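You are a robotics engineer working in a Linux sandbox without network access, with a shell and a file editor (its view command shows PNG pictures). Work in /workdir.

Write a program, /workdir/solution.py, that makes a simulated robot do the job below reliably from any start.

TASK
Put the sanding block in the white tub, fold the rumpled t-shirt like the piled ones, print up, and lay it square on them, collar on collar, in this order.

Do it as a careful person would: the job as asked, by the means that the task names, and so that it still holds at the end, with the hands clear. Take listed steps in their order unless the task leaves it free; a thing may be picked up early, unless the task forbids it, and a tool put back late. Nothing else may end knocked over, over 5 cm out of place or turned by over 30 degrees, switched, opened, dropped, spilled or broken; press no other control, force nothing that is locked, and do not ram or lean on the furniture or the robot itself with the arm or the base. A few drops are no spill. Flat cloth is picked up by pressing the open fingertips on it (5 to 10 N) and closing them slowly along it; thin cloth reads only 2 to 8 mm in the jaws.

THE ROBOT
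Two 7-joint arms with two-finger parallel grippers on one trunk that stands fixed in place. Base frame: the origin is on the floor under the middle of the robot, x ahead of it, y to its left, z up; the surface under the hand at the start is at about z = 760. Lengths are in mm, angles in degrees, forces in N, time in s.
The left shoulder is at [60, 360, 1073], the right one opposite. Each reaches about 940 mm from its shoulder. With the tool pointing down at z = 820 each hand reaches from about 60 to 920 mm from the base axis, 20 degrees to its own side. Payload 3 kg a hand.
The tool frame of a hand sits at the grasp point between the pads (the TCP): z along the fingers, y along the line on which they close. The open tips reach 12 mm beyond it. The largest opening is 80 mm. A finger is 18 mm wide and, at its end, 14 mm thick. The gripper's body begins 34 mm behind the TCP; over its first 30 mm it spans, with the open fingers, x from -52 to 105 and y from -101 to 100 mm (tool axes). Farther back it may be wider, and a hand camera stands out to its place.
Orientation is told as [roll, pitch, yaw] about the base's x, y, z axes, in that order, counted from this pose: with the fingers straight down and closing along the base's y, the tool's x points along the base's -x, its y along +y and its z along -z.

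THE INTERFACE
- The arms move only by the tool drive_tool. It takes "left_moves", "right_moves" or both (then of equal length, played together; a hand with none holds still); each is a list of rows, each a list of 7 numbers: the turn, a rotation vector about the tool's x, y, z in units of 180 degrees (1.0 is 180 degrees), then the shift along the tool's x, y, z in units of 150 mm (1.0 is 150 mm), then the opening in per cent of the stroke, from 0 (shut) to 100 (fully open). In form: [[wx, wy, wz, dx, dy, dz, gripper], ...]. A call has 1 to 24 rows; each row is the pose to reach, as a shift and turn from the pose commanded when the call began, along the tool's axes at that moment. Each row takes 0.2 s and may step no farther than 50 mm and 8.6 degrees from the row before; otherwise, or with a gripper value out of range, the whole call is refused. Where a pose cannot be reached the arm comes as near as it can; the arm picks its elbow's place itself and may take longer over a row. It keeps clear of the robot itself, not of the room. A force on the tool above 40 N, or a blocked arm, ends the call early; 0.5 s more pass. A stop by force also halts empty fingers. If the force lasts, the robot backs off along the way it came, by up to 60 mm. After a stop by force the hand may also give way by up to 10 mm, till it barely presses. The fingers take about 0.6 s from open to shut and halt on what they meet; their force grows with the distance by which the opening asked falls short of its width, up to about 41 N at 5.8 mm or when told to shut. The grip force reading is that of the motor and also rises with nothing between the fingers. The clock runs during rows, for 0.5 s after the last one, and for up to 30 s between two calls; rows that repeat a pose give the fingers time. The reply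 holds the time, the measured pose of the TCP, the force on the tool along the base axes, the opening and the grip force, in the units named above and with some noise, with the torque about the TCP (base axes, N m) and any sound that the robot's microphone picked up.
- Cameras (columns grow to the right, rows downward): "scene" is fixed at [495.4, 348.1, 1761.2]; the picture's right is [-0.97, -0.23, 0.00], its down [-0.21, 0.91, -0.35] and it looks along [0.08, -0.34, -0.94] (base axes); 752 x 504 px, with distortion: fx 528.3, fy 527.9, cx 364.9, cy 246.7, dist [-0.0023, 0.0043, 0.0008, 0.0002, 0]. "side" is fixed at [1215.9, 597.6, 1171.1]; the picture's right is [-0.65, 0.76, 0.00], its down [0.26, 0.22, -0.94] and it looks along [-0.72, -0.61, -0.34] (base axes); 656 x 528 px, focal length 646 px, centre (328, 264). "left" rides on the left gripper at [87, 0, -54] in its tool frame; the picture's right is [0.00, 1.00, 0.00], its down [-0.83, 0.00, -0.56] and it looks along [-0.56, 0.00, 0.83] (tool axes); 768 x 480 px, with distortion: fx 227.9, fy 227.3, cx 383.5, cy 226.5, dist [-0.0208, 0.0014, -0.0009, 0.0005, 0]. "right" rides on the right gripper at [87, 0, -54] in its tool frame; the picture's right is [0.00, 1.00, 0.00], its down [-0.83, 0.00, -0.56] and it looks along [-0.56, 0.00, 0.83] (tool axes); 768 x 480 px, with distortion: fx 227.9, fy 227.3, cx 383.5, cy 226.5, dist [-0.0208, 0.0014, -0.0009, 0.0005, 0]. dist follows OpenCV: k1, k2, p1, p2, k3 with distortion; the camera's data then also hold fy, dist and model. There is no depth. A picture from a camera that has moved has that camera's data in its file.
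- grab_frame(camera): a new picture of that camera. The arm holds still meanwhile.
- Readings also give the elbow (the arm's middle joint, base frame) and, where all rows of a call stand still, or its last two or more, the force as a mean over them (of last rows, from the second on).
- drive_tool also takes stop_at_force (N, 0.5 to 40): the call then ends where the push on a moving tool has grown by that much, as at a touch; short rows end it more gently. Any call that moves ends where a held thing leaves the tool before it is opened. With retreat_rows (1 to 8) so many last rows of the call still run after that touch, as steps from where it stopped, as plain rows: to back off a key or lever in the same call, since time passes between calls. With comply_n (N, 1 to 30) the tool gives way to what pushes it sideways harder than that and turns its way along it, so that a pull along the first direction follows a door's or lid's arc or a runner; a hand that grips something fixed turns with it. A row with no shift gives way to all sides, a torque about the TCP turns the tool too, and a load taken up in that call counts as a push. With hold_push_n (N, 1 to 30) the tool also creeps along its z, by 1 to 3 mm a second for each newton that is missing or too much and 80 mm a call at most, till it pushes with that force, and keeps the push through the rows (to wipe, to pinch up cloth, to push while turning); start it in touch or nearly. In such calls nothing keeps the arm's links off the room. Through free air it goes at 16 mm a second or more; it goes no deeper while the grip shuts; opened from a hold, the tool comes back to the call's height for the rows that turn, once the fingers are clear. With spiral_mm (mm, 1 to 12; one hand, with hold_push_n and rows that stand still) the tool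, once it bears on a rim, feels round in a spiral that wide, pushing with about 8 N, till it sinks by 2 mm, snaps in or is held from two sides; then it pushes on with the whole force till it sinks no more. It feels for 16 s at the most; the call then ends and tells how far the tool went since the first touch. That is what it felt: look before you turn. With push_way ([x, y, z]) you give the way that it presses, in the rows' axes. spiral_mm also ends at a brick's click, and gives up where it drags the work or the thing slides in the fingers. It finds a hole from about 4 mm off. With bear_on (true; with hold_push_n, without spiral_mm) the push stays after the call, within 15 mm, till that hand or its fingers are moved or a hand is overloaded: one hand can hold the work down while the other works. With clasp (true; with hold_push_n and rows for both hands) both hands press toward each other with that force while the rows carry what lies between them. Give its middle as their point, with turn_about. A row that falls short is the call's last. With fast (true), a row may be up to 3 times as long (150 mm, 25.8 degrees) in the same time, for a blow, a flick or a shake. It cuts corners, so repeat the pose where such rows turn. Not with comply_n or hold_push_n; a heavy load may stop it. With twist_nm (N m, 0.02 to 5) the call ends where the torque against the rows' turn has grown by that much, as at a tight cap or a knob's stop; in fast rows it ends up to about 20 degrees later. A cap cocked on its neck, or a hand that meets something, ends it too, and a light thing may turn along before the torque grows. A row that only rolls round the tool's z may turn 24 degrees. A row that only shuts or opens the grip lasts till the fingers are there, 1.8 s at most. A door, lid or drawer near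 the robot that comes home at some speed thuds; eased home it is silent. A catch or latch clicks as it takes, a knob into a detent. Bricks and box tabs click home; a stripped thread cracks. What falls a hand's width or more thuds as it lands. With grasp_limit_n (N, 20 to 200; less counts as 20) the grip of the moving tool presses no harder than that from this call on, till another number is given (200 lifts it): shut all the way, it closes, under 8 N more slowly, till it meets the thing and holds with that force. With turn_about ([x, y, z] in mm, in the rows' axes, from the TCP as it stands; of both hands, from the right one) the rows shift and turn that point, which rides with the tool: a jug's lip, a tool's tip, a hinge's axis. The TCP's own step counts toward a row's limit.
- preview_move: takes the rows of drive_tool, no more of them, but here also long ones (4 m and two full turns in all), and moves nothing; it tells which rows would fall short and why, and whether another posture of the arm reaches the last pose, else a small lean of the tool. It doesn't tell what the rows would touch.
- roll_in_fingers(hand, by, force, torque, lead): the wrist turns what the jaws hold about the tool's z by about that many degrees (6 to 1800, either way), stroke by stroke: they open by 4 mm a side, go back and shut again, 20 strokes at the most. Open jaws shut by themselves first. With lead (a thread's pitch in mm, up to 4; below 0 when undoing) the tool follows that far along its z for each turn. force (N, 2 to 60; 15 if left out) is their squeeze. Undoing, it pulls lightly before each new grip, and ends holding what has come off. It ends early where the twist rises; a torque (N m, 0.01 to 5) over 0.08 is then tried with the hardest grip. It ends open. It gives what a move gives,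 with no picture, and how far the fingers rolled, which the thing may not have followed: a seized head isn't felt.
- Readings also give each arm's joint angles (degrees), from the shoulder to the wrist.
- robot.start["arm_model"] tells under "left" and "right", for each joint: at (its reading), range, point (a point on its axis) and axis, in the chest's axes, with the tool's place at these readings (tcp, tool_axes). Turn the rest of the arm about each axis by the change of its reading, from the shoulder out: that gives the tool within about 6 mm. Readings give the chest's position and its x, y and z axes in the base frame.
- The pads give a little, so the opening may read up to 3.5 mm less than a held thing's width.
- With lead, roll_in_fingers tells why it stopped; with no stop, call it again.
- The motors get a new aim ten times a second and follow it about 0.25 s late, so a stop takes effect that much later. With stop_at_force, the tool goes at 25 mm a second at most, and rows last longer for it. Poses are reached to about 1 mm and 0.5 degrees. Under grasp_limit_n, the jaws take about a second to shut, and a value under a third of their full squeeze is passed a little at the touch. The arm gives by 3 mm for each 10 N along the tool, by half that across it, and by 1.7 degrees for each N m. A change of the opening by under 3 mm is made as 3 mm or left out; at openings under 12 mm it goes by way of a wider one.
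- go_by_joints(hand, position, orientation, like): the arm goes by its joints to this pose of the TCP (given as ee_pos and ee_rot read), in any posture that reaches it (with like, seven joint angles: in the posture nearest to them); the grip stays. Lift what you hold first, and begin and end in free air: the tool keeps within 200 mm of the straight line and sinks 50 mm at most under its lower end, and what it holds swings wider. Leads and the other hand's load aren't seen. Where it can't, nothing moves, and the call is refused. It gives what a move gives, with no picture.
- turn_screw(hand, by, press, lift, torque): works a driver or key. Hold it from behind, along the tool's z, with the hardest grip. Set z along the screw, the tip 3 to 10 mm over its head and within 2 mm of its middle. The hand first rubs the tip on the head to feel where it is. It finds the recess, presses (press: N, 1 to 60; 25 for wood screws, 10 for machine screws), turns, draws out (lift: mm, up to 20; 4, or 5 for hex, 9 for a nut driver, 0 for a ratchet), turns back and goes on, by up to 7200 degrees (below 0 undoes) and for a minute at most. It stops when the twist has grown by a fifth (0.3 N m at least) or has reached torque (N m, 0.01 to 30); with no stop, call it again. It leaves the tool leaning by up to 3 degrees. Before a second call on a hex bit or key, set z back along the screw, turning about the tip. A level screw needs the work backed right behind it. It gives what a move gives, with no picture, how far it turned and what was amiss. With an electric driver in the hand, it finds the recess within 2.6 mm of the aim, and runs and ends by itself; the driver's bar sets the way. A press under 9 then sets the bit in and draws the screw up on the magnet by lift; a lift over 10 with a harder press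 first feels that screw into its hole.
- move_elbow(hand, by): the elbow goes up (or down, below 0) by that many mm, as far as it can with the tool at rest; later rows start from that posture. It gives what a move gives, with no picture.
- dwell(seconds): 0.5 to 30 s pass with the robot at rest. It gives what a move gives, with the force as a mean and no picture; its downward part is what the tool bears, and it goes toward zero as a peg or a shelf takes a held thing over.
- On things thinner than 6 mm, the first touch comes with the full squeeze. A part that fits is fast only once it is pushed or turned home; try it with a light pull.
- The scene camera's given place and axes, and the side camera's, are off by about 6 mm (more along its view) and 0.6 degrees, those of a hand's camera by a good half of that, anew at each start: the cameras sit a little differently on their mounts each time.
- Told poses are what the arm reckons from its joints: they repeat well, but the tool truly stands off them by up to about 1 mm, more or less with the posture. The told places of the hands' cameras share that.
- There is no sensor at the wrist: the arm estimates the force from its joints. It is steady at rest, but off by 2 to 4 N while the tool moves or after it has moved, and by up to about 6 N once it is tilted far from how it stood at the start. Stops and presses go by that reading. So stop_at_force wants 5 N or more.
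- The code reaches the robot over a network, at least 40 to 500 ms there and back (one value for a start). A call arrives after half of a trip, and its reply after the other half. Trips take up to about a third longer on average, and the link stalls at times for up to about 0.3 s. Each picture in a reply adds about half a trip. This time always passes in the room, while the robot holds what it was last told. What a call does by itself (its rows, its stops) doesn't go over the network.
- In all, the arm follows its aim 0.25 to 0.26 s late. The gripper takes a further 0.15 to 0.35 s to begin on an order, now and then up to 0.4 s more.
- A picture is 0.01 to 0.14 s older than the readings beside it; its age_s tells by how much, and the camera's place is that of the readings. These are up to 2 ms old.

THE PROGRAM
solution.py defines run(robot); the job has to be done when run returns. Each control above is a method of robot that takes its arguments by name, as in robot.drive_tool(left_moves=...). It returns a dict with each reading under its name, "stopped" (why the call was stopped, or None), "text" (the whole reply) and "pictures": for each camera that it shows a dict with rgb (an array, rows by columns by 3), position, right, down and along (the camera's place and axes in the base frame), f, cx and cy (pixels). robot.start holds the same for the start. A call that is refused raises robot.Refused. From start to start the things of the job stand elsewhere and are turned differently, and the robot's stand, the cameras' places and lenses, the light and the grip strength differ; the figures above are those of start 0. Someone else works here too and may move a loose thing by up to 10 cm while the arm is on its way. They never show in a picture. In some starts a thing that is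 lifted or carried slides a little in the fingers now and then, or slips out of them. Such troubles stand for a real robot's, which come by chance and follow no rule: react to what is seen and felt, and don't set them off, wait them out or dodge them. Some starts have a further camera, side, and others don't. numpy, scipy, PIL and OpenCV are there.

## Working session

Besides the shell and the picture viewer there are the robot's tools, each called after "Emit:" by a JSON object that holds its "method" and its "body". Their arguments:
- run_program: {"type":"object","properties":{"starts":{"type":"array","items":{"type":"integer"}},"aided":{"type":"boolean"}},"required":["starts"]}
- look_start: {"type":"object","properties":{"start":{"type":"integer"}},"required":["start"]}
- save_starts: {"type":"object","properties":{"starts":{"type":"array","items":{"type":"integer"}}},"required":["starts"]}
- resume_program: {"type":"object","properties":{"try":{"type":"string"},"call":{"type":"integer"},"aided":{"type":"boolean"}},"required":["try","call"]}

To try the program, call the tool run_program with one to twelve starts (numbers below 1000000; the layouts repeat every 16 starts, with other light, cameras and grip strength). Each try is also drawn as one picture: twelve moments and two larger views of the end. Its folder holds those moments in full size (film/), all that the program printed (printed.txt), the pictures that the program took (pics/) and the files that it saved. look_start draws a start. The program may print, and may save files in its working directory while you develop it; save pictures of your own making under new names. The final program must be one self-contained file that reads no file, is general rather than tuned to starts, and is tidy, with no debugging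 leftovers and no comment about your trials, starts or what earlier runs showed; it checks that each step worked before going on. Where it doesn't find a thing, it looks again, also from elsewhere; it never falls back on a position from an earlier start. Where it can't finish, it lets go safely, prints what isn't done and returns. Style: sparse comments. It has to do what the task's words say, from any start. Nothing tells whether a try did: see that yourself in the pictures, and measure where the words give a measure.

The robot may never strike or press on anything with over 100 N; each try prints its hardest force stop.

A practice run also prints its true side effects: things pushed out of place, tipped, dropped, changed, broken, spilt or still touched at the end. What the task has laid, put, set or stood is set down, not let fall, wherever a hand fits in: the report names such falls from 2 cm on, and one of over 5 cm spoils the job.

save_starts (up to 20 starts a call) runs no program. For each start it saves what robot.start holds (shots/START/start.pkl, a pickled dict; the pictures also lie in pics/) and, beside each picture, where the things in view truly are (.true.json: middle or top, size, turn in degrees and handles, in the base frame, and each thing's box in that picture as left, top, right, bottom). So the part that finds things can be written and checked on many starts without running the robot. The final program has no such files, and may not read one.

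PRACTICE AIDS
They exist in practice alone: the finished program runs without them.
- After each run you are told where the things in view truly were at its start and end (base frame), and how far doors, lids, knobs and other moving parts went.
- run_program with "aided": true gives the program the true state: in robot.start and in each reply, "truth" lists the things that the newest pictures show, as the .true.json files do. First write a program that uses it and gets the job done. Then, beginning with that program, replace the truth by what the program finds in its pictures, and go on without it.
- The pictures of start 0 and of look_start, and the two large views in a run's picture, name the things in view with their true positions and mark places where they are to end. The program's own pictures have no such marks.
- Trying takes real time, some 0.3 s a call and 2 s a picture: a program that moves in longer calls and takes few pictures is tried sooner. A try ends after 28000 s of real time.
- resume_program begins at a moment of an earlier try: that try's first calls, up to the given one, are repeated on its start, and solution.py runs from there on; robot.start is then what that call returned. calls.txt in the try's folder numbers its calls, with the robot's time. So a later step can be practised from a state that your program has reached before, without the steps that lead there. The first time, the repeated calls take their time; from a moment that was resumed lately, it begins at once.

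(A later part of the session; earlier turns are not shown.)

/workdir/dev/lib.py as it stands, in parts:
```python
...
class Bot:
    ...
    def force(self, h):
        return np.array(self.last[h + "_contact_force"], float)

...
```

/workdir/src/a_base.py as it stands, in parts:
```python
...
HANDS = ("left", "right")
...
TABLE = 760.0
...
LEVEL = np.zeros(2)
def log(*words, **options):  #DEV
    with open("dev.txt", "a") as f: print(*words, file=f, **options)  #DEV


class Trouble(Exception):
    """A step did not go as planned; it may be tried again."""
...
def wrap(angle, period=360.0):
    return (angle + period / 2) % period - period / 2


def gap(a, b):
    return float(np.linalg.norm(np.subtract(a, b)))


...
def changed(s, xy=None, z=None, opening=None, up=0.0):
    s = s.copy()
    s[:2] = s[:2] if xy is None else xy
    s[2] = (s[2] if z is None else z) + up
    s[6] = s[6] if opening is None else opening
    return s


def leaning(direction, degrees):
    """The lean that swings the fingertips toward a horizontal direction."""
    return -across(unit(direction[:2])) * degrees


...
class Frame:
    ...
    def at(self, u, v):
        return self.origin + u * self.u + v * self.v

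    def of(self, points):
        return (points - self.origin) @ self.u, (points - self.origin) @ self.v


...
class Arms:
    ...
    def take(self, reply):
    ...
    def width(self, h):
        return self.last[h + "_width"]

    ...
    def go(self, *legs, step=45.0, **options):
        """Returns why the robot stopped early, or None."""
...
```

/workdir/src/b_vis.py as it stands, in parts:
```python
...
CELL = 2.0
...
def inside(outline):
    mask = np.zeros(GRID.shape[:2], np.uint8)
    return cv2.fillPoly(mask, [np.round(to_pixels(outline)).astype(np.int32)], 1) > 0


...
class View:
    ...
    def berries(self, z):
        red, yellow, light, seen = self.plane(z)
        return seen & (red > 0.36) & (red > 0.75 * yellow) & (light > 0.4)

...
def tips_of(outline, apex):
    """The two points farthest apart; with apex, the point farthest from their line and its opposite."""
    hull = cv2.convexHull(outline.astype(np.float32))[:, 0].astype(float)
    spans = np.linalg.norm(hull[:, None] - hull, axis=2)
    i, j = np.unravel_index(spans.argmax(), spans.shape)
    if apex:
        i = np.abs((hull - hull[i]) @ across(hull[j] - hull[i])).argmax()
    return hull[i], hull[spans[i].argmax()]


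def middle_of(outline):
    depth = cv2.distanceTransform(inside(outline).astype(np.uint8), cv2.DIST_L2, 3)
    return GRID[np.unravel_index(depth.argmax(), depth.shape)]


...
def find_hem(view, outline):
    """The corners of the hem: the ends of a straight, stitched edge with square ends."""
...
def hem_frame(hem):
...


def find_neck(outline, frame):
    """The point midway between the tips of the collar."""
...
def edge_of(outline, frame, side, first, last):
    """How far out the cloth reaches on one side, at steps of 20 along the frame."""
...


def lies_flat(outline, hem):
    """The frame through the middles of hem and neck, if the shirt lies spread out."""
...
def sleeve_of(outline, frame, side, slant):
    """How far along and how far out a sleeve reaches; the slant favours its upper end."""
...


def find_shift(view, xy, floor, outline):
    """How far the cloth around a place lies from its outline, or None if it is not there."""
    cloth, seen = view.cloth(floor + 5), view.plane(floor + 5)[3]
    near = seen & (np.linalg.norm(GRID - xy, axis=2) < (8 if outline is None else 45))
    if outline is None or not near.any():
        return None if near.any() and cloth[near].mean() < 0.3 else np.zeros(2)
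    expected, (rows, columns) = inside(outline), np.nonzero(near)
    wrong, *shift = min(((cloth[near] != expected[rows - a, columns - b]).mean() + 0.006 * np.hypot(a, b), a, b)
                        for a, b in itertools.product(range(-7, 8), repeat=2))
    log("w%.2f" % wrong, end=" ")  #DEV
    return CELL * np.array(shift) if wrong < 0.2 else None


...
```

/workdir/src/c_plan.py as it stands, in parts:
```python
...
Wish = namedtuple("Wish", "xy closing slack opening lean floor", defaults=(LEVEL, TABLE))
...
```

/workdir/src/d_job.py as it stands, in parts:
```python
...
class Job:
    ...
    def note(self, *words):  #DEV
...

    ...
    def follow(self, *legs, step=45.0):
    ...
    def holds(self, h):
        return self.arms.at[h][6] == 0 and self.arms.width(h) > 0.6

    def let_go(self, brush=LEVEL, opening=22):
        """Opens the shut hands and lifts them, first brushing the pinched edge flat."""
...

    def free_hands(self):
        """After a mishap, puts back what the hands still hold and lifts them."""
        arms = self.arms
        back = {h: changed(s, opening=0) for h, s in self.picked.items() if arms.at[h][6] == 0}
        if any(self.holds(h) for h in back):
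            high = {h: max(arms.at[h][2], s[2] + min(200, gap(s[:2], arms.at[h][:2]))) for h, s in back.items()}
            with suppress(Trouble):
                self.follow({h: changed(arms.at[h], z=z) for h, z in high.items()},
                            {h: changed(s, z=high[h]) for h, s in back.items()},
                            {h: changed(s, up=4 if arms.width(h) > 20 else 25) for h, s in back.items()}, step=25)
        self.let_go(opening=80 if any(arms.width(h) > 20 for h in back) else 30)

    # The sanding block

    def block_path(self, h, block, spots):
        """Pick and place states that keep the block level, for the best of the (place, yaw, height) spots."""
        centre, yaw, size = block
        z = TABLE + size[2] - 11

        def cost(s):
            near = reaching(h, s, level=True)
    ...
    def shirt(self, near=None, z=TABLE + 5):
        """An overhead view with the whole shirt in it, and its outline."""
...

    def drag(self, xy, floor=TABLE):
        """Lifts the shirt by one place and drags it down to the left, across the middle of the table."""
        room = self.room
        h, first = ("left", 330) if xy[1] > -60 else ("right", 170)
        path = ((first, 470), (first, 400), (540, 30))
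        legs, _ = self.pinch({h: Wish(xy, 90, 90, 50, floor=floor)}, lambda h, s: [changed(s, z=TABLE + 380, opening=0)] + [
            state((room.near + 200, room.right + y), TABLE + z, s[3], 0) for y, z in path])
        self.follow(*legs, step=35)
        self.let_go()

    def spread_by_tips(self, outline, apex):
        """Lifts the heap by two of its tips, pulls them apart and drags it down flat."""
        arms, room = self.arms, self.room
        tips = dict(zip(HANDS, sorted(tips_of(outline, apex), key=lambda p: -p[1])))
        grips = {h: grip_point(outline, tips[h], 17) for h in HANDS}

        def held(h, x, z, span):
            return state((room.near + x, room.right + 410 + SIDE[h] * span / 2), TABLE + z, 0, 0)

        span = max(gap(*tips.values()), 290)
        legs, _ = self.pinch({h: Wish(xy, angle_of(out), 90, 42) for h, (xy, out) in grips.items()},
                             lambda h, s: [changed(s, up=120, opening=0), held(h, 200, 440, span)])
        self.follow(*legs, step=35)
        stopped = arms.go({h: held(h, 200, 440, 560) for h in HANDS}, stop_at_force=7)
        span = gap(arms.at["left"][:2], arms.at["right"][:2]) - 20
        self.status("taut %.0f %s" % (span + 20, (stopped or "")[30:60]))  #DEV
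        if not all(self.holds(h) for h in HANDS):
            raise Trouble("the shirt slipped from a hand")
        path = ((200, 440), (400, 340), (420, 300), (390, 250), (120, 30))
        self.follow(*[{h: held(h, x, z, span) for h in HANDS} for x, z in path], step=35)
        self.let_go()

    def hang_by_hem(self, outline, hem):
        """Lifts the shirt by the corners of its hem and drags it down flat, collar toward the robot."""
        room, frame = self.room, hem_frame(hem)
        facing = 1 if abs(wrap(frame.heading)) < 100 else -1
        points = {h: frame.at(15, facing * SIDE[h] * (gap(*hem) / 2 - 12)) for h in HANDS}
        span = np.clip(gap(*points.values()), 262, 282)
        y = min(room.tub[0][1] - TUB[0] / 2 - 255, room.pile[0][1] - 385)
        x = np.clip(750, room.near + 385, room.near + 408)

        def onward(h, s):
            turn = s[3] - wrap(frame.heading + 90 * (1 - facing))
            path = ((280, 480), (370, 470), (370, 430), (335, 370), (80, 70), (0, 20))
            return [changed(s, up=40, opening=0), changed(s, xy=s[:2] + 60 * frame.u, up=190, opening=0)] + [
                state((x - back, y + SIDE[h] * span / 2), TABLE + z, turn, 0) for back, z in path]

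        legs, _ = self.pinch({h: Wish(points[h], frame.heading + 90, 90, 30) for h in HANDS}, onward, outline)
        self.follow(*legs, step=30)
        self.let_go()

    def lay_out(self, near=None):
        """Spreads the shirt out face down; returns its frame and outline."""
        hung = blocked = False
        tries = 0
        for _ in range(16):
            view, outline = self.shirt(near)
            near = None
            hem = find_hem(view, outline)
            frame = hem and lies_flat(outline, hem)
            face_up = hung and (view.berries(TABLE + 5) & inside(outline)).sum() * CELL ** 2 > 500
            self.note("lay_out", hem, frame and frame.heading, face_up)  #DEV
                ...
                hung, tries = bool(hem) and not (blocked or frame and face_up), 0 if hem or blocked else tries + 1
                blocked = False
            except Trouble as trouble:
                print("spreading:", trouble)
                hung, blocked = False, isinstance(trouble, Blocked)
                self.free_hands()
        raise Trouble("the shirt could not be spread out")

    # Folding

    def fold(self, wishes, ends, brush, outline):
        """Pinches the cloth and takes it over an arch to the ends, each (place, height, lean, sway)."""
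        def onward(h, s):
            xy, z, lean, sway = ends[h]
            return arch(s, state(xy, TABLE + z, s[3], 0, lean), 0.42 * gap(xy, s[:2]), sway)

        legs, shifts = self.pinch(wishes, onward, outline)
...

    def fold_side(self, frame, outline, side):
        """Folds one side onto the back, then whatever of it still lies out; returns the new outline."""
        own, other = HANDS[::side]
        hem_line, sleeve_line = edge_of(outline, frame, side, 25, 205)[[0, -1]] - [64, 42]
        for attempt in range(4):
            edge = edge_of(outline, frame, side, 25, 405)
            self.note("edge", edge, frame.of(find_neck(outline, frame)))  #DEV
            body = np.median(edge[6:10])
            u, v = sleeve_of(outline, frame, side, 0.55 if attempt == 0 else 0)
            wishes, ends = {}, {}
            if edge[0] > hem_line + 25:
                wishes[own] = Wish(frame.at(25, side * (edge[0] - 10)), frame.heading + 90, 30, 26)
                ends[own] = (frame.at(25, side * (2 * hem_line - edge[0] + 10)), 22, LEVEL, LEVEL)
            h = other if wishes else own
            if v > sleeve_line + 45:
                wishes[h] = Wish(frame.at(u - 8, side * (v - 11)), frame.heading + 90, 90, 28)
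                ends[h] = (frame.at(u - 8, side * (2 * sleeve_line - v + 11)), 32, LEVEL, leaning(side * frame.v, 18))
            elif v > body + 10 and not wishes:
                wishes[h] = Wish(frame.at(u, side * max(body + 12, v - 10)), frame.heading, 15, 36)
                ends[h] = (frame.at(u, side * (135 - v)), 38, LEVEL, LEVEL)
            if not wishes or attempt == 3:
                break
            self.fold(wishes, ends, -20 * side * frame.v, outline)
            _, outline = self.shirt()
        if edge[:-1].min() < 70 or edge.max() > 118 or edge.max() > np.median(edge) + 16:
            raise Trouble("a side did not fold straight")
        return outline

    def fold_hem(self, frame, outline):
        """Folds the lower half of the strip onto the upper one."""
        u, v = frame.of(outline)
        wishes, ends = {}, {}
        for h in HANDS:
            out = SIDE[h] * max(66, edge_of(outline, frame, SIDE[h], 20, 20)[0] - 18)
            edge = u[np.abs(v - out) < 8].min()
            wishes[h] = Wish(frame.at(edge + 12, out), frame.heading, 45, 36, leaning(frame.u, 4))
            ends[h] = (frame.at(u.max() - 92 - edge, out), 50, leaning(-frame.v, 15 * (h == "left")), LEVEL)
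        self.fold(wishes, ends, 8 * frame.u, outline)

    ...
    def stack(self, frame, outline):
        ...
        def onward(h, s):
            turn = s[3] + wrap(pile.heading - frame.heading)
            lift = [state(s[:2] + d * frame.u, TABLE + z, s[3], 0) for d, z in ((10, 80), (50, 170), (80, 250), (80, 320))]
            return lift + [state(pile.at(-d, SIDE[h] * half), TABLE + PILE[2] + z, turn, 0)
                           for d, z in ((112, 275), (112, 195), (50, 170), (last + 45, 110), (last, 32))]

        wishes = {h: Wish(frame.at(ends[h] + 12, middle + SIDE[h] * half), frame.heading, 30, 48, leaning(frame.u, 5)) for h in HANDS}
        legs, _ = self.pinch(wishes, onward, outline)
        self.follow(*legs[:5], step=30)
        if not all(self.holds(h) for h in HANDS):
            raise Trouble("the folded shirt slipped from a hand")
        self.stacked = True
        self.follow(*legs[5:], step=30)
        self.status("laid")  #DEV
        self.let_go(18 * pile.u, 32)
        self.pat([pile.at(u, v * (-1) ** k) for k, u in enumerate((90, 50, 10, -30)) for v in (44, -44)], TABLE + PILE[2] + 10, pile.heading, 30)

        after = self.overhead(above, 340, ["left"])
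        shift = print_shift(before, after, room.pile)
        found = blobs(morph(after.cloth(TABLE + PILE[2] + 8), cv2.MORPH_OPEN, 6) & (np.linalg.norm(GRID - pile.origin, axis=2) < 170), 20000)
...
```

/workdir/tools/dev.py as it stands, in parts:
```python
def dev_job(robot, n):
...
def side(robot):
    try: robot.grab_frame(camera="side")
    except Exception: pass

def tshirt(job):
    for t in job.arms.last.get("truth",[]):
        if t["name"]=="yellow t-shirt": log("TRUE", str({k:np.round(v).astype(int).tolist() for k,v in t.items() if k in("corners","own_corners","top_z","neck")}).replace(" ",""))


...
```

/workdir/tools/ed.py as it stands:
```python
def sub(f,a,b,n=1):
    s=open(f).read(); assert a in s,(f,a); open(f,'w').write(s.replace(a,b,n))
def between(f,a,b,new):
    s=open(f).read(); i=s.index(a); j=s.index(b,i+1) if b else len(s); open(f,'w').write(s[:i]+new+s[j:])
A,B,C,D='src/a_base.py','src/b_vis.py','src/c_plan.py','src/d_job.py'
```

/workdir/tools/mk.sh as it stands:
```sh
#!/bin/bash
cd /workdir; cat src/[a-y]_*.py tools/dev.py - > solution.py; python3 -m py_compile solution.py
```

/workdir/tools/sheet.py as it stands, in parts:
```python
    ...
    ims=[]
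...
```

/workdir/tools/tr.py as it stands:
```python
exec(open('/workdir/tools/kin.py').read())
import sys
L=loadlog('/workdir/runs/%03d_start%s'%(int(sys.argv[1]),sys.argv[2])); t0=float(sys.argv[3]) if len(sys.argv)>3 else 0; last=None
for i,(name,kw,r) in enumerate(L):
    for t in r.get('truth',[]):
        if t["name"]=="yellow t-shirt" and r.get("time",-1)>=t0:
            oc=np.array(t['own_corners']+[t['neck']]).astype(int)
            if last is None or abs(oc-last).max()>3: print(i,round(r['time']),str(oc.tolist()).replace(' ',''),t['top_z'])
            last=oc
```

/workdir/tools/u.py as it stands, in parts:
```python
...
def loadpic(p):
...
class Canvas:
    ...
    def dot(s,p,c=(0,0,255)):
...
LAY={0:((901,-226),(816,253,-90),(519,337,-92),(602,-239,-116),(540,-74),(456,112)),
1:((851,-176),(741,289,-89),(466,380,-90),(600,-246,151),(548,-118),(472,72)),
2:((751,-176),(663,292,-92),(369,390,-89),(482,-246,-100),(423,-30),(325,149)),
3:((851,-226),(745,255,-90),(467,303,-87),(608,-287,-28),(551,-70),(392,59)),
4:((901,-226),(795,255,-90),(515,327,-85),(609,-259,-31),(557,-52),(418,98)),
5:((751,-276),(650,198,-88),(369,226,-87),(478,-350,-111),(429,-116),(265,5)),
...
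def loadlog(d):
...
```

View /workdir/view/a.png

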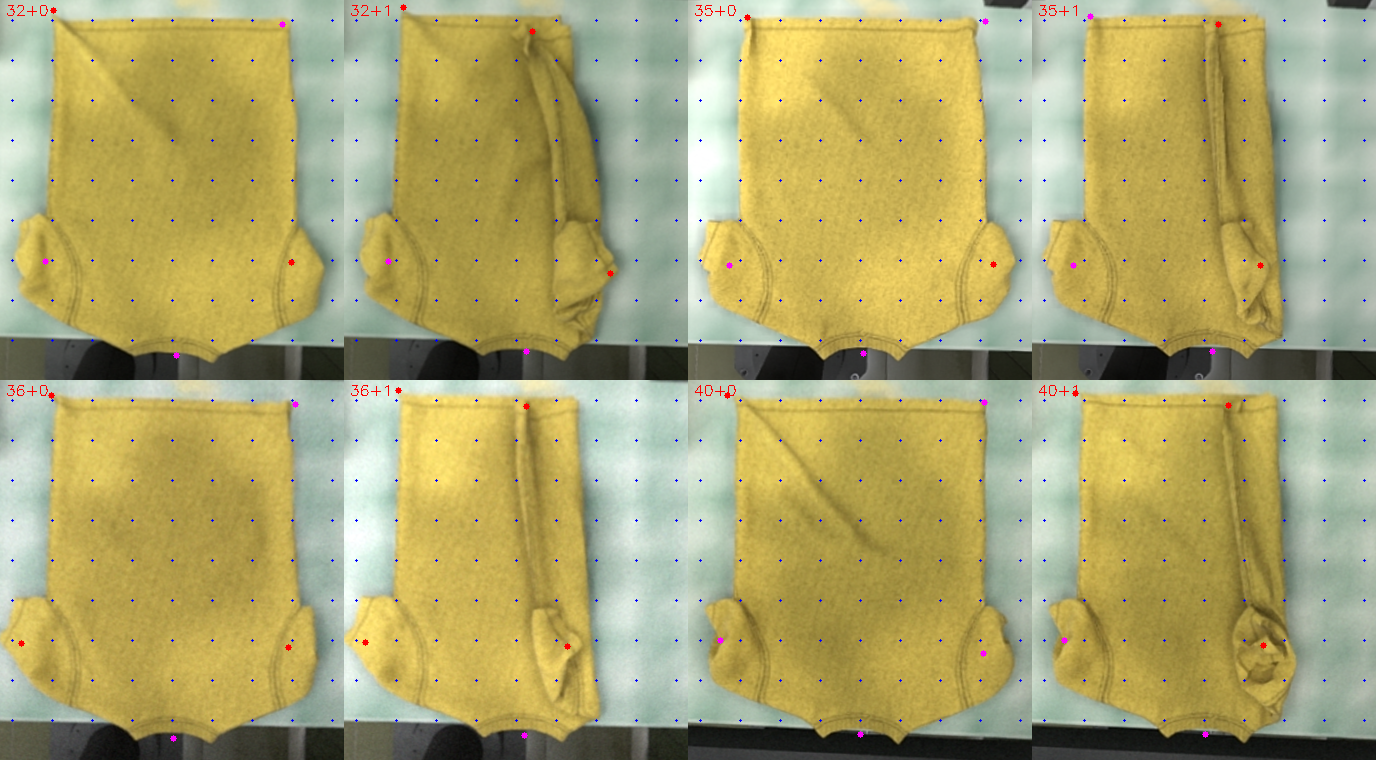

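```bash
cd /workdir; grep "lay_out\|taut\|TROUBLE\|BLOCKED" runs/040_start39/dev.txt | sed 's/, /,/g' | cut -c1-170; cat runs/040_start39/printed.txt | head; cat tools/ov.py
```

```text
hemcost 7.5 [65] lay_out None None False
[88] taut 423 the force on the tool changed  l[504,109,1200,0,0,0] w4.3 r[504,-313,1200,0,0,0] w2.6
hemcost 0.5 flat? len 255 skew -5 body 139..221 sh -1000 [106] lay_out [[665,-227],[642,82]] None False
hemcost 5.1 [143] lay_out None None False
[170] taut 486  the force on the tool changed l[503,142,1200,0,0,0] w2.9 r[504,-344,1200,0,0,0] w2.0
hemcost 1.7 flat? len 368 skew -6 body 56..136 sh 29 [184] lay_out [[634,37],[429,155]] None False
{r 22>0} hemcost 0.9 flat? len 380 skew 2 body 113..154 sh 101 [221] lay_out [[722,-240],[734,24]] None True
hemcost 1.4 flat? len 384 skew -0 body 127..146 sh 127 [258] lay_out [[719,-231],[732,28]] None True
hemcost 1.4 flat? len 403 skew 1 body 128..154 sh 150 [294] lay_out [[726,-224],[730,34]] None True
hemcost 2.2 flat? len 392 skew -4 body 130..160 sh 161 [330] lay_out [[716,-222],[729,23]] None True
hemcost 2.5 flat? len 371 skew -8 body 148..272 sh 50 [363] lay_out [[373,-287],[695,-233]] None True
{wall} {r -1>10} hemcost 3.5 [408] lay_out None None True
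[428] taut 491  the force on the tool changed l[503,143,1199,0,0,0] w3.8 r[504,-348,1198,0,1,0] w3.2
hemcost 3.9 [442] lay_out None None False
[461] taut 493 the force on the tool changed  l[502,144,1200,0,0,0] w3.8 r[504,-348,1198,0,0,0] w4.3
hemcost 4.1 [474] lay_out None None False
[489] taut 409 the force on the tool changed  l[502,102,1199,-1,0,0] w3.2 r[505,-307,1199,0,0,0] w3.2
hemcost 3.4 [502] lay_out None None False
[521] taut 437 the force on the tool changed  l[505,118,1198,1,0,0] w2.9 r[503,-319,1197,0,0,0] w4.9
hemcost 5.8 [533] lay_out None None False
[549] taut 442 the force on the tool changed  l[502,118,1199,0,-1,0] w3.5 r[504,-323,1198,1,0,0] w3.5
hemcost 1.6 flat? len 275 skew -8 body 108..257 sh -1000 [561] lay_out [[678,-232],[645,64]] None False
hemcost 0.2 flat? len 412 skew 1 body 131..169 sh 162 [601] lay_out [[721,-239],[726,54]] None False
TROUBLE the shirt could not be spread out
    frame,outline = self.lay_out(near)
  File "solution.py",line 1173,in lay_out
block: the block does not stay in reach
shirt: the shirt could not be spread out
FAILED Trouble('the shirt could not be spread out')
# usage: ov.py RUN start[,start..] [last n] : orthos of the last n overhead pictures, centred on the loose shirt/pile
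import os; os.path.exists("/workdir/view/a.png") and os.remove("/workdir/view/a.png")
exec(open('/workdir/tools/u.py').read())
n=int(sys.argv[3]) if len(sys.argv)>3 else 4
half=int(sys.argv[4]) if len(sys.argv)>4 else 160
skip=int(sys.argv[5]) if len(sys.argv)>5 else 0
R=[]
for st in sys.argv[2].split(','):
    d='/workdir/runs/%03d_start%s'%(int(sys.argv[1]),st); ims=[]
    fs=[f for f in sorted(glob.glob(d+'/pics/*.png')) if ('left' in f or 'right' in f) and loadpic(f)['position'][2]>1090]
    for f in fs[len(fs)-n-skip:len(fs)-skip]:
        pic=loadpic(f); e=pic['position']; al=np.array(pic['along'])
        left='left' in f; z=835 if left else 778
        c=np.array([e[0]+(25 if left else 0),e[1]])
        rgb=ortho(pic,c[0]-330,c[0]+330,c[1]-250,c[1]+250,z=z,s=0.25,grid=False) if 0 else None
        v=View.__new__(View); v.picture=pic; v.eye=e
        P=np.stack(np.meshgrid(np.arange(c[0]-300,c[0]+300,6),np.arange(c[1]-200,c[1]+200,6)),-1).reshape(-1,2)
        uv=v.project(np.c_[P,np.full(len(P),z)]).round().astype(int).clip(0,[767,479]); col=pic['rgb'][uv[:,1],uv[:,0]].astype(float)+6
        m=np.log(col[:,1]/col[:,2])>0.45
        if m.any(): c=np.median(P[m],0).round()
        im=ortho(pic,c[0]-half,c[0]+half,c[1]-half*0.9,c[1]+half*0.9,z=z,s=200/half); cv2.putText(im,st+':'+os.path.basename(f)[:5],(35,30),0,.5,(0,0,255),1); ims.append(im)
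    R+=ims
H=max(i.shape[0] for i in R);W=max(i.shape[1] for i in R)
R=[np.pad(i,((0,H-i.shape[0]),(0,W-i.shape[1]),(0,0))) for i in R]
per=4 if n!=3 else 3
while len(R)%per: R.append(R[0]*0)
cv2.imwrite('/workdir/view/a.png',np.vstack([np.hstack(R[i:i+per]) for i in range(0,len(R),per)]))
```

```bash
cd /workdir; cat > tools/lay.py <<'EOF'
# usage: lay.py RUN start[,start] [first [count]] : the overhead pictures of the table, with the true corners (hem red, sleeves blue, neck green)
exec(open('/workdir/tools/u.py').read())
os.path.exists("/workdir/view/a.png") and os.remove("/workdir/view/a.png")
first=int(sys.argv[3]) if len(sys.argv)>3 else 0; count=int(sys.argv[4]) if len(sys.argv)>4 else 99; R=[]
for st in sys.argv[2].split(','):
    d='/workdir/runs/%03d_start%s'%(int(sys.argv[1]),st)
    fs=[f for f in sorted(glob.glob(d+'/pics/*.png')) if ('left' in f or 'right' in f)]
    L=[r for n,kw,r in loadlog(d) if n=='grab_frame' and kw['camera']!='side']; fs=fs[-len(L):]
    t0=min([float(t) for t in re.findall(r'\[(\d+)\] lay_out',open(d+'/dev.txt').read())]+[1e9])
    over=[(f,r) for f,r in zip(fs,L) if loadpic(f)['position'][2]>1090 and r['time']>t0-3][first:first+count]
    dx,dy=LAY[int(st)%16][0]
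    for f,r in over:
        c=Canvas(loadpic(f),dx-590,dx-60,dy-200,dy+430,k=0.46,grid=0)
        for t in r.get('truth',[]):
            if t['name']=='yellow t-shirt':
                P=np.array(t['own_corners']+[t['neck']])[:,:2]; c.dot(P[:2]); c.dot(P[2:4],(255,0,0)); c.dot(P[4:],(0,160,0))
        cv2.putText(c.im,'%s %.0fs'%(st,r['time']),(5,15),0,.5,(0,0,255),1); R.append(c.im)
per=min(len(R),5)
while len(R)%per: R.append(R[0]*0)
cv2.imwrite('/workdir/view/a.png',np.vstack([np.hstack(R[i:i+per]) for i in range(0,len(R),per)]))
EOF
python3 tools/lay.py 40 39
```

```text
Traceback (most recent call last):
  File "/workdir/tools/lay.py", line 10, in <module>
    over=[(f,r) for f,r in zip(fs,L) if loadpic(f)['position'][2]>1090 and r['time']>t0-3][first:first+count]
                                                                           ~^^^^^^^^
KeyError: 'time'
```

View /workdir/view/a.png

```text
The path /workdir/view/a.png does not exist. Please provide a valid path.
```

```bash
cd /workdir; python3 - <<'EOF'
exec(open('tools/ed.py').read())
sub('tools/lay.py','''    L=[r for n,kw,r in loadlog(d) if n=='grab_frame' and kw['camera']!='side']; fs''','''    L=[]; now=0
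    for n,kw,r in loadlog(d):
        now=r.get('time',now)
        if n=='grab_frame' and kw['camera']!='side': L.append({**r,'time':now})
    fs''')
EOF
python3 tools/lay.py 40 39
```

```text
(no output)
```

View /workdir/view/a.png

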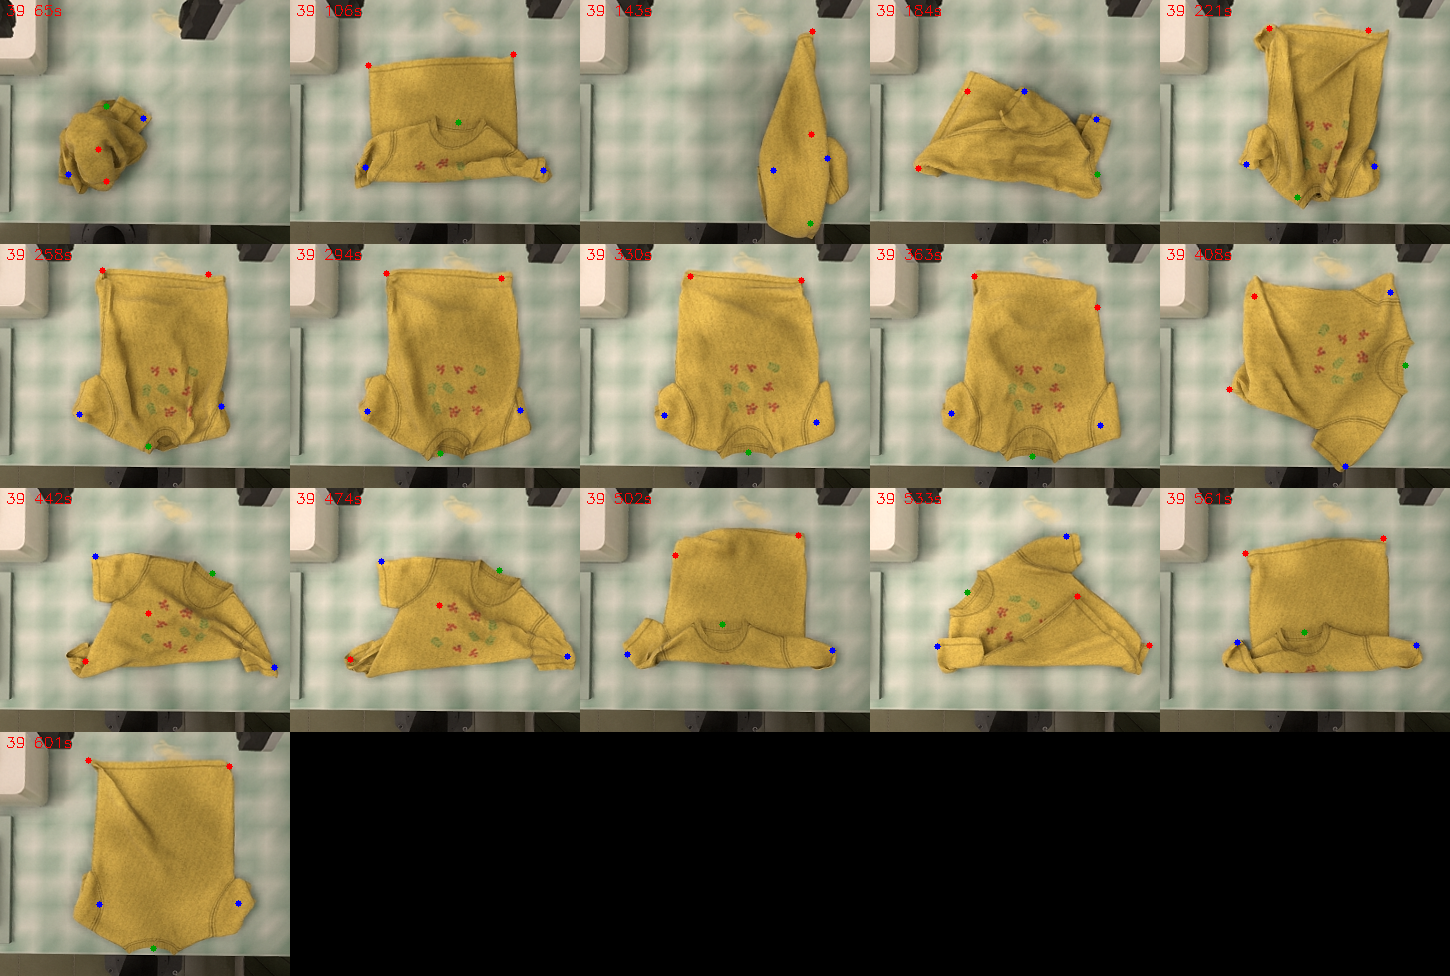

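```bash
cd /workdir; cat > tools/calls.py <<'EOF'
# usage: calls.py RUN start t0 t1
exec(open('/workdir/tools/u.py').read())
for i,(n,kw,r) in enumerate(loadlog('/workdir/runs/%03d_start%s'%(int(sys.argv[1]),sys.argv[2]))):
    if float(sys.argv[3])<=r.get('time',-1)<=float(sys.argv[4]):
        print(i,'%.0f'%r['time'],n[:5],*['%s%s w%.1f F%s'%(h[0],str(np.round(r[h+'_ee_pos']).astype(int).tolist()).replace(' ',''),r[h+'_width'],str(np.round(r[h+'_contact_force']).astype(int).tolist()).replace(' ','')) for h in HANDS],(r.get('stopped') or '')[:90])
EOF
python3 tools/calls.py 40 39 112 140; python3 tools/tr.py 40 39 112 | head -5; sed -n '/\[106\]/,/\[143\]/p' runs/040_start39/dev.txt | cut -c1-150; echo; grep -h "pinched" runs/03[57]*/dev.txt runs/040*/dev.txt | grep -o "w[0-9.]*" | tr -d w | sort -n | awk '{a[int($1*2)/2]++} END{for(k in a) print k,a[k]}' | sort -n | tr '\n' ';'; echo; grep -n "BLOCKED\|down stop\|SHORT" runs/040*/dev.txt | cut -c1-220
```

```text
59 113 go_by l[628,70,910] w30.4 F[1,2,-1] r[649,-215,911] w30.2 F[0,0,-1] 
60 114 drive l[628,68,841] w30.4 F[0,0,0] r[648,-217,842] w30.2 F[0,0,0] 
63 116 drive l[628,68,783] w30.4 F[0,1,0] r[655,-217,782] w30.2 F[0,0,2] 
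64 122 drive l[629,68,774] w1.2 F[0,1,6] r[656,-216,776] w3.2 F[-2,1,7] 
65 127 drive l[412,45,1235] w0.0 F[3,0,-1] r[410,-236,1234] w3.2 F[1,0,-1] 
66 132 drive l[596,44,874] w0.0 F[1,2,-2] r[595,-235,874] w3.2 F[-1,0,0] 
67 134 drive l[712,46,779] w0.0 F[1,1,0] r[712,-237,779] w3.2 F[-1,0,0] 
68 135 drive l[712,46,779] w22.0 F[0,1,0] r[712,-237,780] w22.0 F[0,0,0] 
69 136 drive l[712,46,829] w22.0 F[2,0,0] r[712,-238,828] w22.0 F[0,2,-1] 
70 138 drive l[712,46,910] w22.0 F[1,1,-1] r[713,-237,910] w22.0 F[0,1,0] 
59 113 [[649,85,767],[673,-231,762],[422,-297,772],[428,90,773],[525,-112,766]] 791.0
64 122 [[650,86,764],[672,-221,761],[422,-297,772],[429,90,774],[526,-113,766]] 791.0
65 127 [[428,-289,931],[424,-242,1216],[358,-302,926],[453,-197,770],[308,-263,825]] 1233.0
66 132 [[440,-248,762],[610,-239,856],[394,-282,769],[405,-170,761],[297,-239,732]] 874.0
67 134 [[499,-248,762],[726,-243,762],[448,-283,769],[421,-165,761],[306,-246,764]] 807.0
hemcost 0.5 flat? len 255 skew -5 body 139..221 sh -1000 [106] lay_out [[665, -227], [642, 82]] None False
{r 25>10} w0.01 w0.03 [114] shift [0, 0] [6, 0]
[122] pinched l[629,68,774,64,0,-1] w1.2 r[656,-216,776,4,0,0] w3.2
hemcost 5.1 [143] lay_out None None False

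0 2;1 1;1.5 3;2 19;2.5 22;3 48;3.5 43;4 30;4.5 8;5 4;5.5 4;6 2;6.5 4;7 5;7.5 3;8 4;8.5 2;9 1;
runs/040_start32/dev.txt:5:[24] block down stopped in row 1 (left hand):  l[837,254,782,2,0,-12] w52.9
runs/040_start35/dev.txt:5:[37] block down stopped in row 1 (right hand): r[404,-140,778,-56,0,0] w53.0
runs/040_start35/dev.txt:9:[61] block down stopped in row 1 (left hand):  l[772,256,782,1,0,0] w52.6
runs/040_start36/dev.txt:7:[59] block down stopped in row 1 (right hand): r[450,-140,777,-52,0,0] w52.6
runs/040_start36/dev.txt:11:[85] block down stopped in row 1 (left hand):  l[816,256,782,1,0,0] w52.7
runs/040_start37/dev.txt:4:[24] block down stopped in row 1 (right hand): r[333,-220,778,-65,0,0] w52.8
runs/040_start37/dev.txt:8:[52] block down stopped in row 1 (left hand):  l[670,202,783,2,0,0] w52.5
runs/040_start37/dev.txt:19:SHORT [[277.0, -399.0, 910.0, 3.0, 0.0, 0.0, 28.0], [595.0, -350.0, 990.0, 3.0, 0.0, 0.0, 26.0]] ['left hand out of reach, approached as far as the arm can: row 17 (row 17: the arm would meet 
runs/040_start37/dev.txt:20:BLOCKED a move was stopped: a hand fell short of its goal
runs/040_start39/dev.txt:8:[55] block down stopped in row 1 (left hand):  l[743,309,781,1,0,18] w52.8
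runs/040_start40/dev.txt:5:[29] block down stopped in row 1 (left hand):  l[676,301,781,-1,0,0] w52.4
```

```bash
cd /workdir; python3 - <<'EOF'
exec(open('tools/ed.py').read())
sub(D,'self.arms.width(h) > 0.6','self.arms.width(h) > 1.45')
sub(D,'''    def drag(self, xy, floor=TABLE):''','''    def carry(self, legs, step):
        """Follows the legs with pinched cloth, and makes sure that it came along."""
        self.follow(*legs, step=step)
        if any(self.arms.width(h) < 0.8 for h in legs[0]):
            raise Trouble("the cloth slipped from a hand")

    def drag(self, xy, floor=TABLE):''')
between(D,'''    def spread_by_tips''','''        grips = ''','''    def spread(self, outline, tips):
        """Lifts the shirt by two tips, the first in the left hand, pulls them apart and drags it down flat."""
        arms, room = self.arms, self.room
        tips = dict(zip(HANDS, tips))
''')
sub(D,'''        self.follow(*legs, step=35)
        stopped = arms.go({h: held''','''        self.carry(legs[:1], 35)
        self.carry(legs[1:], 35)
        stopped = arms.go({h: held''')
sub(D,'''        if not all(self.holds(h) for h in HANDS):
            raise Trouble("the shirt slipped from a hand")
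''','')
sub(D,'''    def hang_by_hem(self, outline, hem):
        """Lifts the shirt by the corners of its hem and drags it down flat, collar toward the robot."""
        room, frame = self.room, hem_frame(hem)
        facing = 1 if abs(wrap(frame.heading)) < 100 else -1
''','''    def hang_by_hem(self, outline, hem, flip):
        """Lifts the shirt by the corners of its hem and drags it down flat, collar toward the robot."""
        room, frame = self.room, hem_frame(hem)
        facing = -1 if flip else 1
''')
sub(D,'frame.heading + 90 * (1 - facing))','frame.heading + 180 * flip)')
sub(D,'''        self.follow(*legs, step=30)
        self.let_go()

    def lay_out''','''        self.carry(legs[:2], 30)
        self.follow(*legs[2:], step=30)
        self.let_go()

    def lay_out''')
between(D,'''        hung = blocked = False''','''    # Folding''','''        hangs, spreads, blocked = 0, 0, False
        for _ in range(30):
            view, outline = self.shirt(near)
            near = None
            hem = find_hem(view, outline)
            frame = hem and hem_frame(hem)
            whole = hem and frame.of(outline)[0].max() > 340
            face_up = whole and (view.berries(TABLE + 5) & inside(outline)).sum() * CELL ** 2 > 500
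            flat = whole and hangs and not face_up and lies_flat(outline, hem)
            self.note("lay_out", hem, frame and frame.heading, "up" if face_up else "", "FLAT" if flat else "")  #DEV
            if flat:
                return flat, outline
            try:
                if blocked:
                    self.drag(middle_of(outline))
                    hangs = spreads = 0
                elif not hem or hangs >= 3 and not whole:
                    self.spread(outline, tips_of(outline, apex=spreads % 2))
                    hangs, spreads = 0, spreads + 1
                elif face_up and abs(wrap(frame.heading)) < 55:
                    self.spread(outline, (sleeve_tip(outline, frame, -1), hem[0]))
                    hangs = 0
                elif hangs >= 3:
                    self.spread(outline, [sleeve_tip(outline, frame, side) for side in (1, -1)])
                    hangs = 0
                else:
                    self.hang_by_hem(outline, hem, bool(face_up or abs(wrap(frame.heading)) > 110))
                    hangs, spreads = hangs + 1, 0
                blocked = False
            except Trouble as trouble:
                print("spreading:", trouble)
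                log("trouble:", trouble)  #DEV
                blocked = isinstance(trouble, Blocked) and not blocked
                self.free_hands()
        raise Trouble("the shirt could not be spread out")

''')
sub(B,'''    return hull[i], hull[spans[i].argmax()]''','''    return sorted((hull[i], hull[spans[i].argmax()]), key=lambda p: -p[1])''')
sub(B,'''def find_shift(view''','''def sleeve_tip(outline, frame, side):
    u, v = sleeve_of(outline, frame, side, 0.3)
    return frame.at(u, side * v)


def find_shift(view''')
between(D,'''    def fold_side''','''    def fold_hem''','''    def fold_side(self, frame, outline, side):
        """Folds one side onto the back, then whatever of it still lies out; returns the new outline."""
        own, other = HANDS[::side]
        hem_line, sleeve_line = np.median(edge_of(outline, frame, side, 105, 205)) - [65, 48]
        for attempt in range(4):
            edge = edge_of(outline, frame, side, 25, 405)
            self.note("edge", edge, frame.of(find_neck(outline, frame)))  #DEV
            crease = edge[[9, 10, 18]].max()
            u, v = sleeve_of(outline, frame, side, 0.55 if attempt == 0 else 0)
            wishes, ends = {}, {}
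            if edge[0] > hem_line + 25:
                wishes[own] = Wish(frame.at(25, side * (edge[0] - 10)), frame.heading + 90, 30, 26)
                ends[own] = (frame.at(25, side * (2 * hem_line - edge[0] + 10)), 22, LEVEL, LEVEL)
            h = other if wishes else own
            if v > sleeve_line + 45:
                wishes[h] = Wish(frame.at(u - 8, side * (v - 11)), frame.heading + 90, 90, 28)
                ends[h] = (frame.at(u - 8, side * (2 * sleeve_line - v + 11)), 32, LEVEL, leaning(side * frame.v, 18))
            elif v > crease + 16 and not wishes:
                wishes[h] = Wish(frame.at(u, side * max(crease + 20, v - 8)), frame.heading, 15, 36)
                ends[h] = (frame.at(u, side * (2 * crease - v - 20)), 38, LEVEL, LEVEL)
            if not wishes or attempt == 3:
                break
            self.fold(wishes, ends, -20 * side * frame.v, outline)
            _, outline = self.shirt()
        if wishes or edge[:-1].min() < 68 or edge.max() > 122:
            raise Trouble("a side did not fold straight")
        return outline

''')
sub(D,'''        self.follow(*legs[:5], step=30)
        if not all(self.holds(h) for h in HANDS):
            raise Trouble("the folded shirt slipped from a hand")
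''','''        self.carry(legs[:1], 30)
        self.carry(legs[1:5], 30)
''')
EOF
grep -n "def hem_frame" -A2 src/b_vis.py; python3 tools/calls.py 40 36 15 50 | cut -c1-190
```

```text
297:def hem_frame(hem):
298-    return Frame((hem[0] + hem[1]) / 2, angle_of(hem[1] - hem[0]) - 90)
299-
8 15 drive l[610,-256,990] w80.0 F[0,0,-2] r[377,-360,1130] w80.0 F[2,-2,0] 
9 20 drive l[446,184,1090] w80.0 F[0,-2,-2] r[569,-287,1166] w80.0 F[1,-1,0] 
10 22 drive l[380,360,1131] w80.0 F[0,-1,-1] r[647,-257,1180] w80.0 F[1,0,1] 
11 23 drive l[381,359,1130] w80.0 F[0,0,0] r[647,-258,1180] w80.0 F[2,1,1] 
13 26 drive l[380,360,1130] w80.0 F[0,0,-1] r[609,-258,990] w80.0 F[1,-1,1] 
14 28 drive l[380,360,1130] w80.0 F[0,0,0] r[610,-260,853] w80.0 F[3,-1,1] 
16 31 drive l[380,360,1130] w80.0 F[0,0,-1] r[604,-254,778] w80.0 F[0,0,1] 
17 32 drive l[380,360,1130] w80.0 F[0,0,0] r[605,-254,778] w53.1 F[1,0,2] 
18 34 drive l[380,360,1130] w80.0 F[0,-1,-1] r[603,-254,882] w43.1 F[0,-2,0] stopped in row 4 (right hand): the held thing left the tool; the commanded pose is now the
19 35 drive l[380,360,1130] w80.0 F[0,-2,-1] r[604,-254,801] w0.0 F[1,-1,3] stopped in row 5 (right hand): the force on the tool passed its limit at 40 N (the reading
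20 37 drive l[380,360,1130] w80.0 F[0,-2,-1] r[604,-254,801] w30.0 F[1,-1,2] 
21 38 drive l[380,360,1130] w80.0 F[0,-2,-1] r[604,-254,851] w30.0 F[2,0,0] 
22 40 drive l[380,360,1130] w80.0 F[0,-2,-1] r[605,-254,989] w30.0 F[2,-1,-3] 
23 42 drive l[380,360,1130] w80.0 F[0,-1,-1] r[651,-259,1181] w80.0 F[1,-1,1] 
24 43 drive l[380,360,1130] w80.0 F[-1,-1,-1] r[651,-259,1180] w80.0 F[2,-1,1] 
26 46 drive l[380,360,1130] w80.0 F[1,-1,0] r[610,-258,990] w80.0 F[0,-1,1] 
27 47 drive l[380,360,1130] w80.0 F[0,-1,0] r[610,-258,852] w80.0 F[2,-2,1] 
29 50 drive l[380,360,1130] w80.0 F[0,-1,0] r[607,-255,779] w80.0 F[0,-2,-2] 
```

```bash
cd /workdir; python3 - <<'EOF'
exec(open('tools/ed.py').read())
between(D,'''    def free_hands''','''    # The sanding block''','''    def free_hands(self):
        """After a mishap, puts back what the hands still hold and lifts them."""
        arms = self.arms
        arms.take(arms.robot.dwell(seconds=1.0))
        back = {h: changed(s, opening=0) for h, s in self.picked.items() if arms.at[h][6] == 0}
        rigid = any(arms.width(h) > 20 for h in back)
        if any(self.holds(h) for h in back):
            high = {h: max(arms.at[h][2], s[2] + min(200, gap(s[:2], arms.at[h][:2]))) for h, s in back.items()}
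            with suppress(Trouble):
                self.follow({h: changed(arms.at[h], z=z) for h, z in high.items()},
                            {h: changed(s, z=high[h]) for h, s in back.items()},
                            {h: changed(s, up=40) for h, s in back.items()}, step=25)
                arms.go({h: changed(s, up=0 if rigid else 22) for h, s in back.items()}, stop_at_force=7)
        self.let_go(opening=80 if rigid else 30)

''')
EOF
cat > /tmp/r.py <<'EOF'

@guarded
def run(robot):
    job = dev_job(robot, N)
    job.lay_out()
EOF
python3 - <<'EOF'
s=open('/workdir/tools/dev.py').read()
i=s.index('    LAY={'); j=s.index('    d,t,p=')
exec(open('/workdir/tools/u.py').read())
s=s[:i]+'    LAY=%s\n'%str({k:v[:3] for k,v in LAY.items()}).replace(' ','')+s[j:]
open('/workdir/tools/dev.py','w').write(s)
EOF
(echo "N=37"; cat /tmp/r.py) | tools/mk.sh; tail -2 runs/040_start37/calls.txt; tail -1 runs/040_start32/calls.txt;  grep -n grab runs/040_start39/calls.txt | awk '{print $1,$2}' | tr '\n' ';' | cut -c1-400
```

```text
112 269.7 s drive_tool
113 270.1 s grab_frame
79 164.8 s grab_frame
2:2 1.9;3:3 2.1;7:7 11.5;11:11 16.1;16:16 26.2;20:20 35.3;26:26 47.9;28:28 49.4;36:36 61.1;39:39 64.9;43:43 73.5;44:44 73.7;57:57 106.4;61:61 114.6;62:62 114.9;73:73 143.5;77:77 156.1;78:78 156.3;91:91 184.4;94:94 191.0;95:95 191.3;107:107 221.4;110:110 226.7;111:111 226.9;122:122 258.1;125:125 264.7;126:126 264.9;137:137 294.2;140:140 300.8;141:141 301.0;152:152 329.8;155:155 334.8;156:156 335.1;
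```

Emit:
{"method": "resume_program", "body": {"try": "040_start37", "call": 114, "aided": true}}

```text
refused: call: 1 to 113 in that try
```

```bash
cd /workdir; grep "lay_out\|taut\|TROUBLE\|BLOCKED\|trouble\|Error" runs/041_start37/dev.txt | sed 's/, /,/g' | cut -c1-150; python3 tools/lay.py 41 37
```

```text
grep: runs/041_start37/dev.txt: No such file or directory
Traceback (most recent call last):
  File "/workdir/tools/lay.py", line 9, in <module>
    for n,kw,r in loadlog(d):
                  ~~~~~~~^^^
  File "<string>", line 66, in loadlog
FileNotFoundError: [Errno 2] No such file or directory: '/workdir/runs/041_start37/log.pkl'
```

View /workdir/view/a.png

```text
The path /workdir/view/a.png does not exist. Please provide a valid path.
```

Emit:
{"method": "resume_program", "body": {"try": "040_start37", "call": 113, "aided": true}}

```text
start 37: the program ran to its end; ended at 471 s after 89 calls; force stops 0; side effects: none; picture: runs/041_start37/film.png
truly, at the start (base frame, mm): sanding block middle [478.0, -350.0, 774.0], turned -111.0 degrees; shirt tub top [650.0, 198.0, 764.0], turned -88.0 degrees; yellow t-shirt middle [345.0, -44.0, 792.0], its own corners (two of the hem, then the upper outer ends) [[274.0, -79.0, 761.0], [337.0, -43.0, 761.0], [429.0, -116.0, 761.0], [265.0, 5.0, 761.0]], the middle of its top edge [431.0, -32.0, 765.0], 20% lying open; drying box door middle [751.0, -276.0, 887.0], turned to 0.0 degrees (shut 0.0, open 110.0); drying box knob middle [744.0, -454.0, 840.0], turned to -35.0 degrees (shut -35.0, open 35.0); white tub middle [650.0, 198.0, 800.0], turned -88.0 degrees; drying box plug middle [670.0, -648.0, 920.0], turned 180.0 degrees; folded yellow t-shirt middle [369.0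, 226.0, 800.0], turned -87.0 degrees; drying box cord middle [721.0, -590.0, 791.0]; folded yellow t-shirt middle [370.0, 219.0, 779.0], turned -90.0 degrees; press screw middle [970.0, 119.0, 963.0], turned to 0.0 degrees (shut 0.0, open 1620.0); shirt pile board middle [368.0, 221.0, 764.0], turned -88.0 degrees; paint cup middle [670.0, 400.0, 790.0], turned -90.0 degrees; press ram middle [970.0, 100.0, 861.0], slid to 0.0 (shut 0.0, open 36.0); bead jar lid middle [820.0, 410.0, 847.0], turned -90.0 degrees
truly, at the end (base frame, mm): sanding block middle [679.0, 202.0, 778.0], turned -178.0 degrees; shirt tub top [650.0, 198.0, 764.0], turned -88.0 degrees; yellow t-shirt middle [422.0, -217.0, 765.0], its own corners (two of the hem, then the upper outer ends) [[617.0, -61.0, 761.0], [632.0, -364.0, 762.0], [298.0, -383.0, 762.0], [351.0, -44.0, 761.0]], the middle of its top edge [233.0, -219.0, 769.0], 88% lying open; folded yellow t-shirt middle [369.0, 226.0, 800.0], turned -87.0 degrees; folded yellow t-shirt middle [370.0, 219.0, 779.0], turned -90.0 degrees; drying box door middle [751.0, -276.0, 887.0], turned to 0.0 degrees (shut 0.0, open 110.0); shirt pile board middle [368.0, 221.0, 764.0], turned -88.0 degrees
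truly, parts that move: drying box door turns from 0 (shut) to 110 (open) degrees: 0 at the start, 0 to 0 on the way, 0 at the end; drying box knob turns from -35 (shut) to 35 (open) degrees: -35 at the start, -35 to -35 on the way, -35 at the end; press screw turns from 0 (shut) to 1620 (open) degrees: 0 at the start, 0 to 0 on the way, 0 at the end; press ram slides from 0 (shut) to 36 (open) mm: 0 at the start, 0 to 0 on the way, 0 at the end; kitchen scale tare button slides from 0 (shut) to 2 (open) mm: -0 at the start, -0 to -0 on the way, -0 at the end; press plate slides from 0 (shut) to 14 (open) mm: -0 at the start, -0 to -0 on the way, -0 at the end; drying box fan turns from 0 (shut) to 360 (open) degrees: 0 at the start, 0 to 0 on the way, 0 at the end
```

```bash
cd /workdir; ls runs | tail -1; grep "lay_out\|taut\|TROUBLE\|BLOCKED\|trouble\|Error" runs/041_start37/dev.txt | sed 's/, /,/g' | cut -c1-150; python3 tools/lay.py 41 37
```

```text
041_start37
[265] lay_out None None  
[289] taut 489 the force on the tool changed  l[402,36,1201,0,0,0] w4.1 r[403,-452,1201,0,0,0] w1.7
{r -39>-22} hemcost 5.6 [307] lay_out None None  
[331] taut 461  the force on the tool changed l[402,21,1201,-1,0,0] w4.3 r[402,-439,1202,0,0,0] w2.9
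hemcost 6.7 [352] lay_out None None  
[377] taut 510  the force on the tool changed l[402,47,1200,-1,0,0] w3.2 r[404,-463,1200,0,0,0] w2.9
hemcost 4.7 [394] lay_out None None  
[417] taut 448  the force on the tool changed l[402,16,1201,0,0,0] w2.9 r[402,-432,1200,-1,0,0] w3.5
hemcost 0.0 [432] lay_out [[554,-372],[598,-68]] -8  
hemcost 0.7 flat? len 414 skew -1 body 150..164 sh 182 [470] lay_out [[634,-356],[626,-56]] 1  FLAT
```

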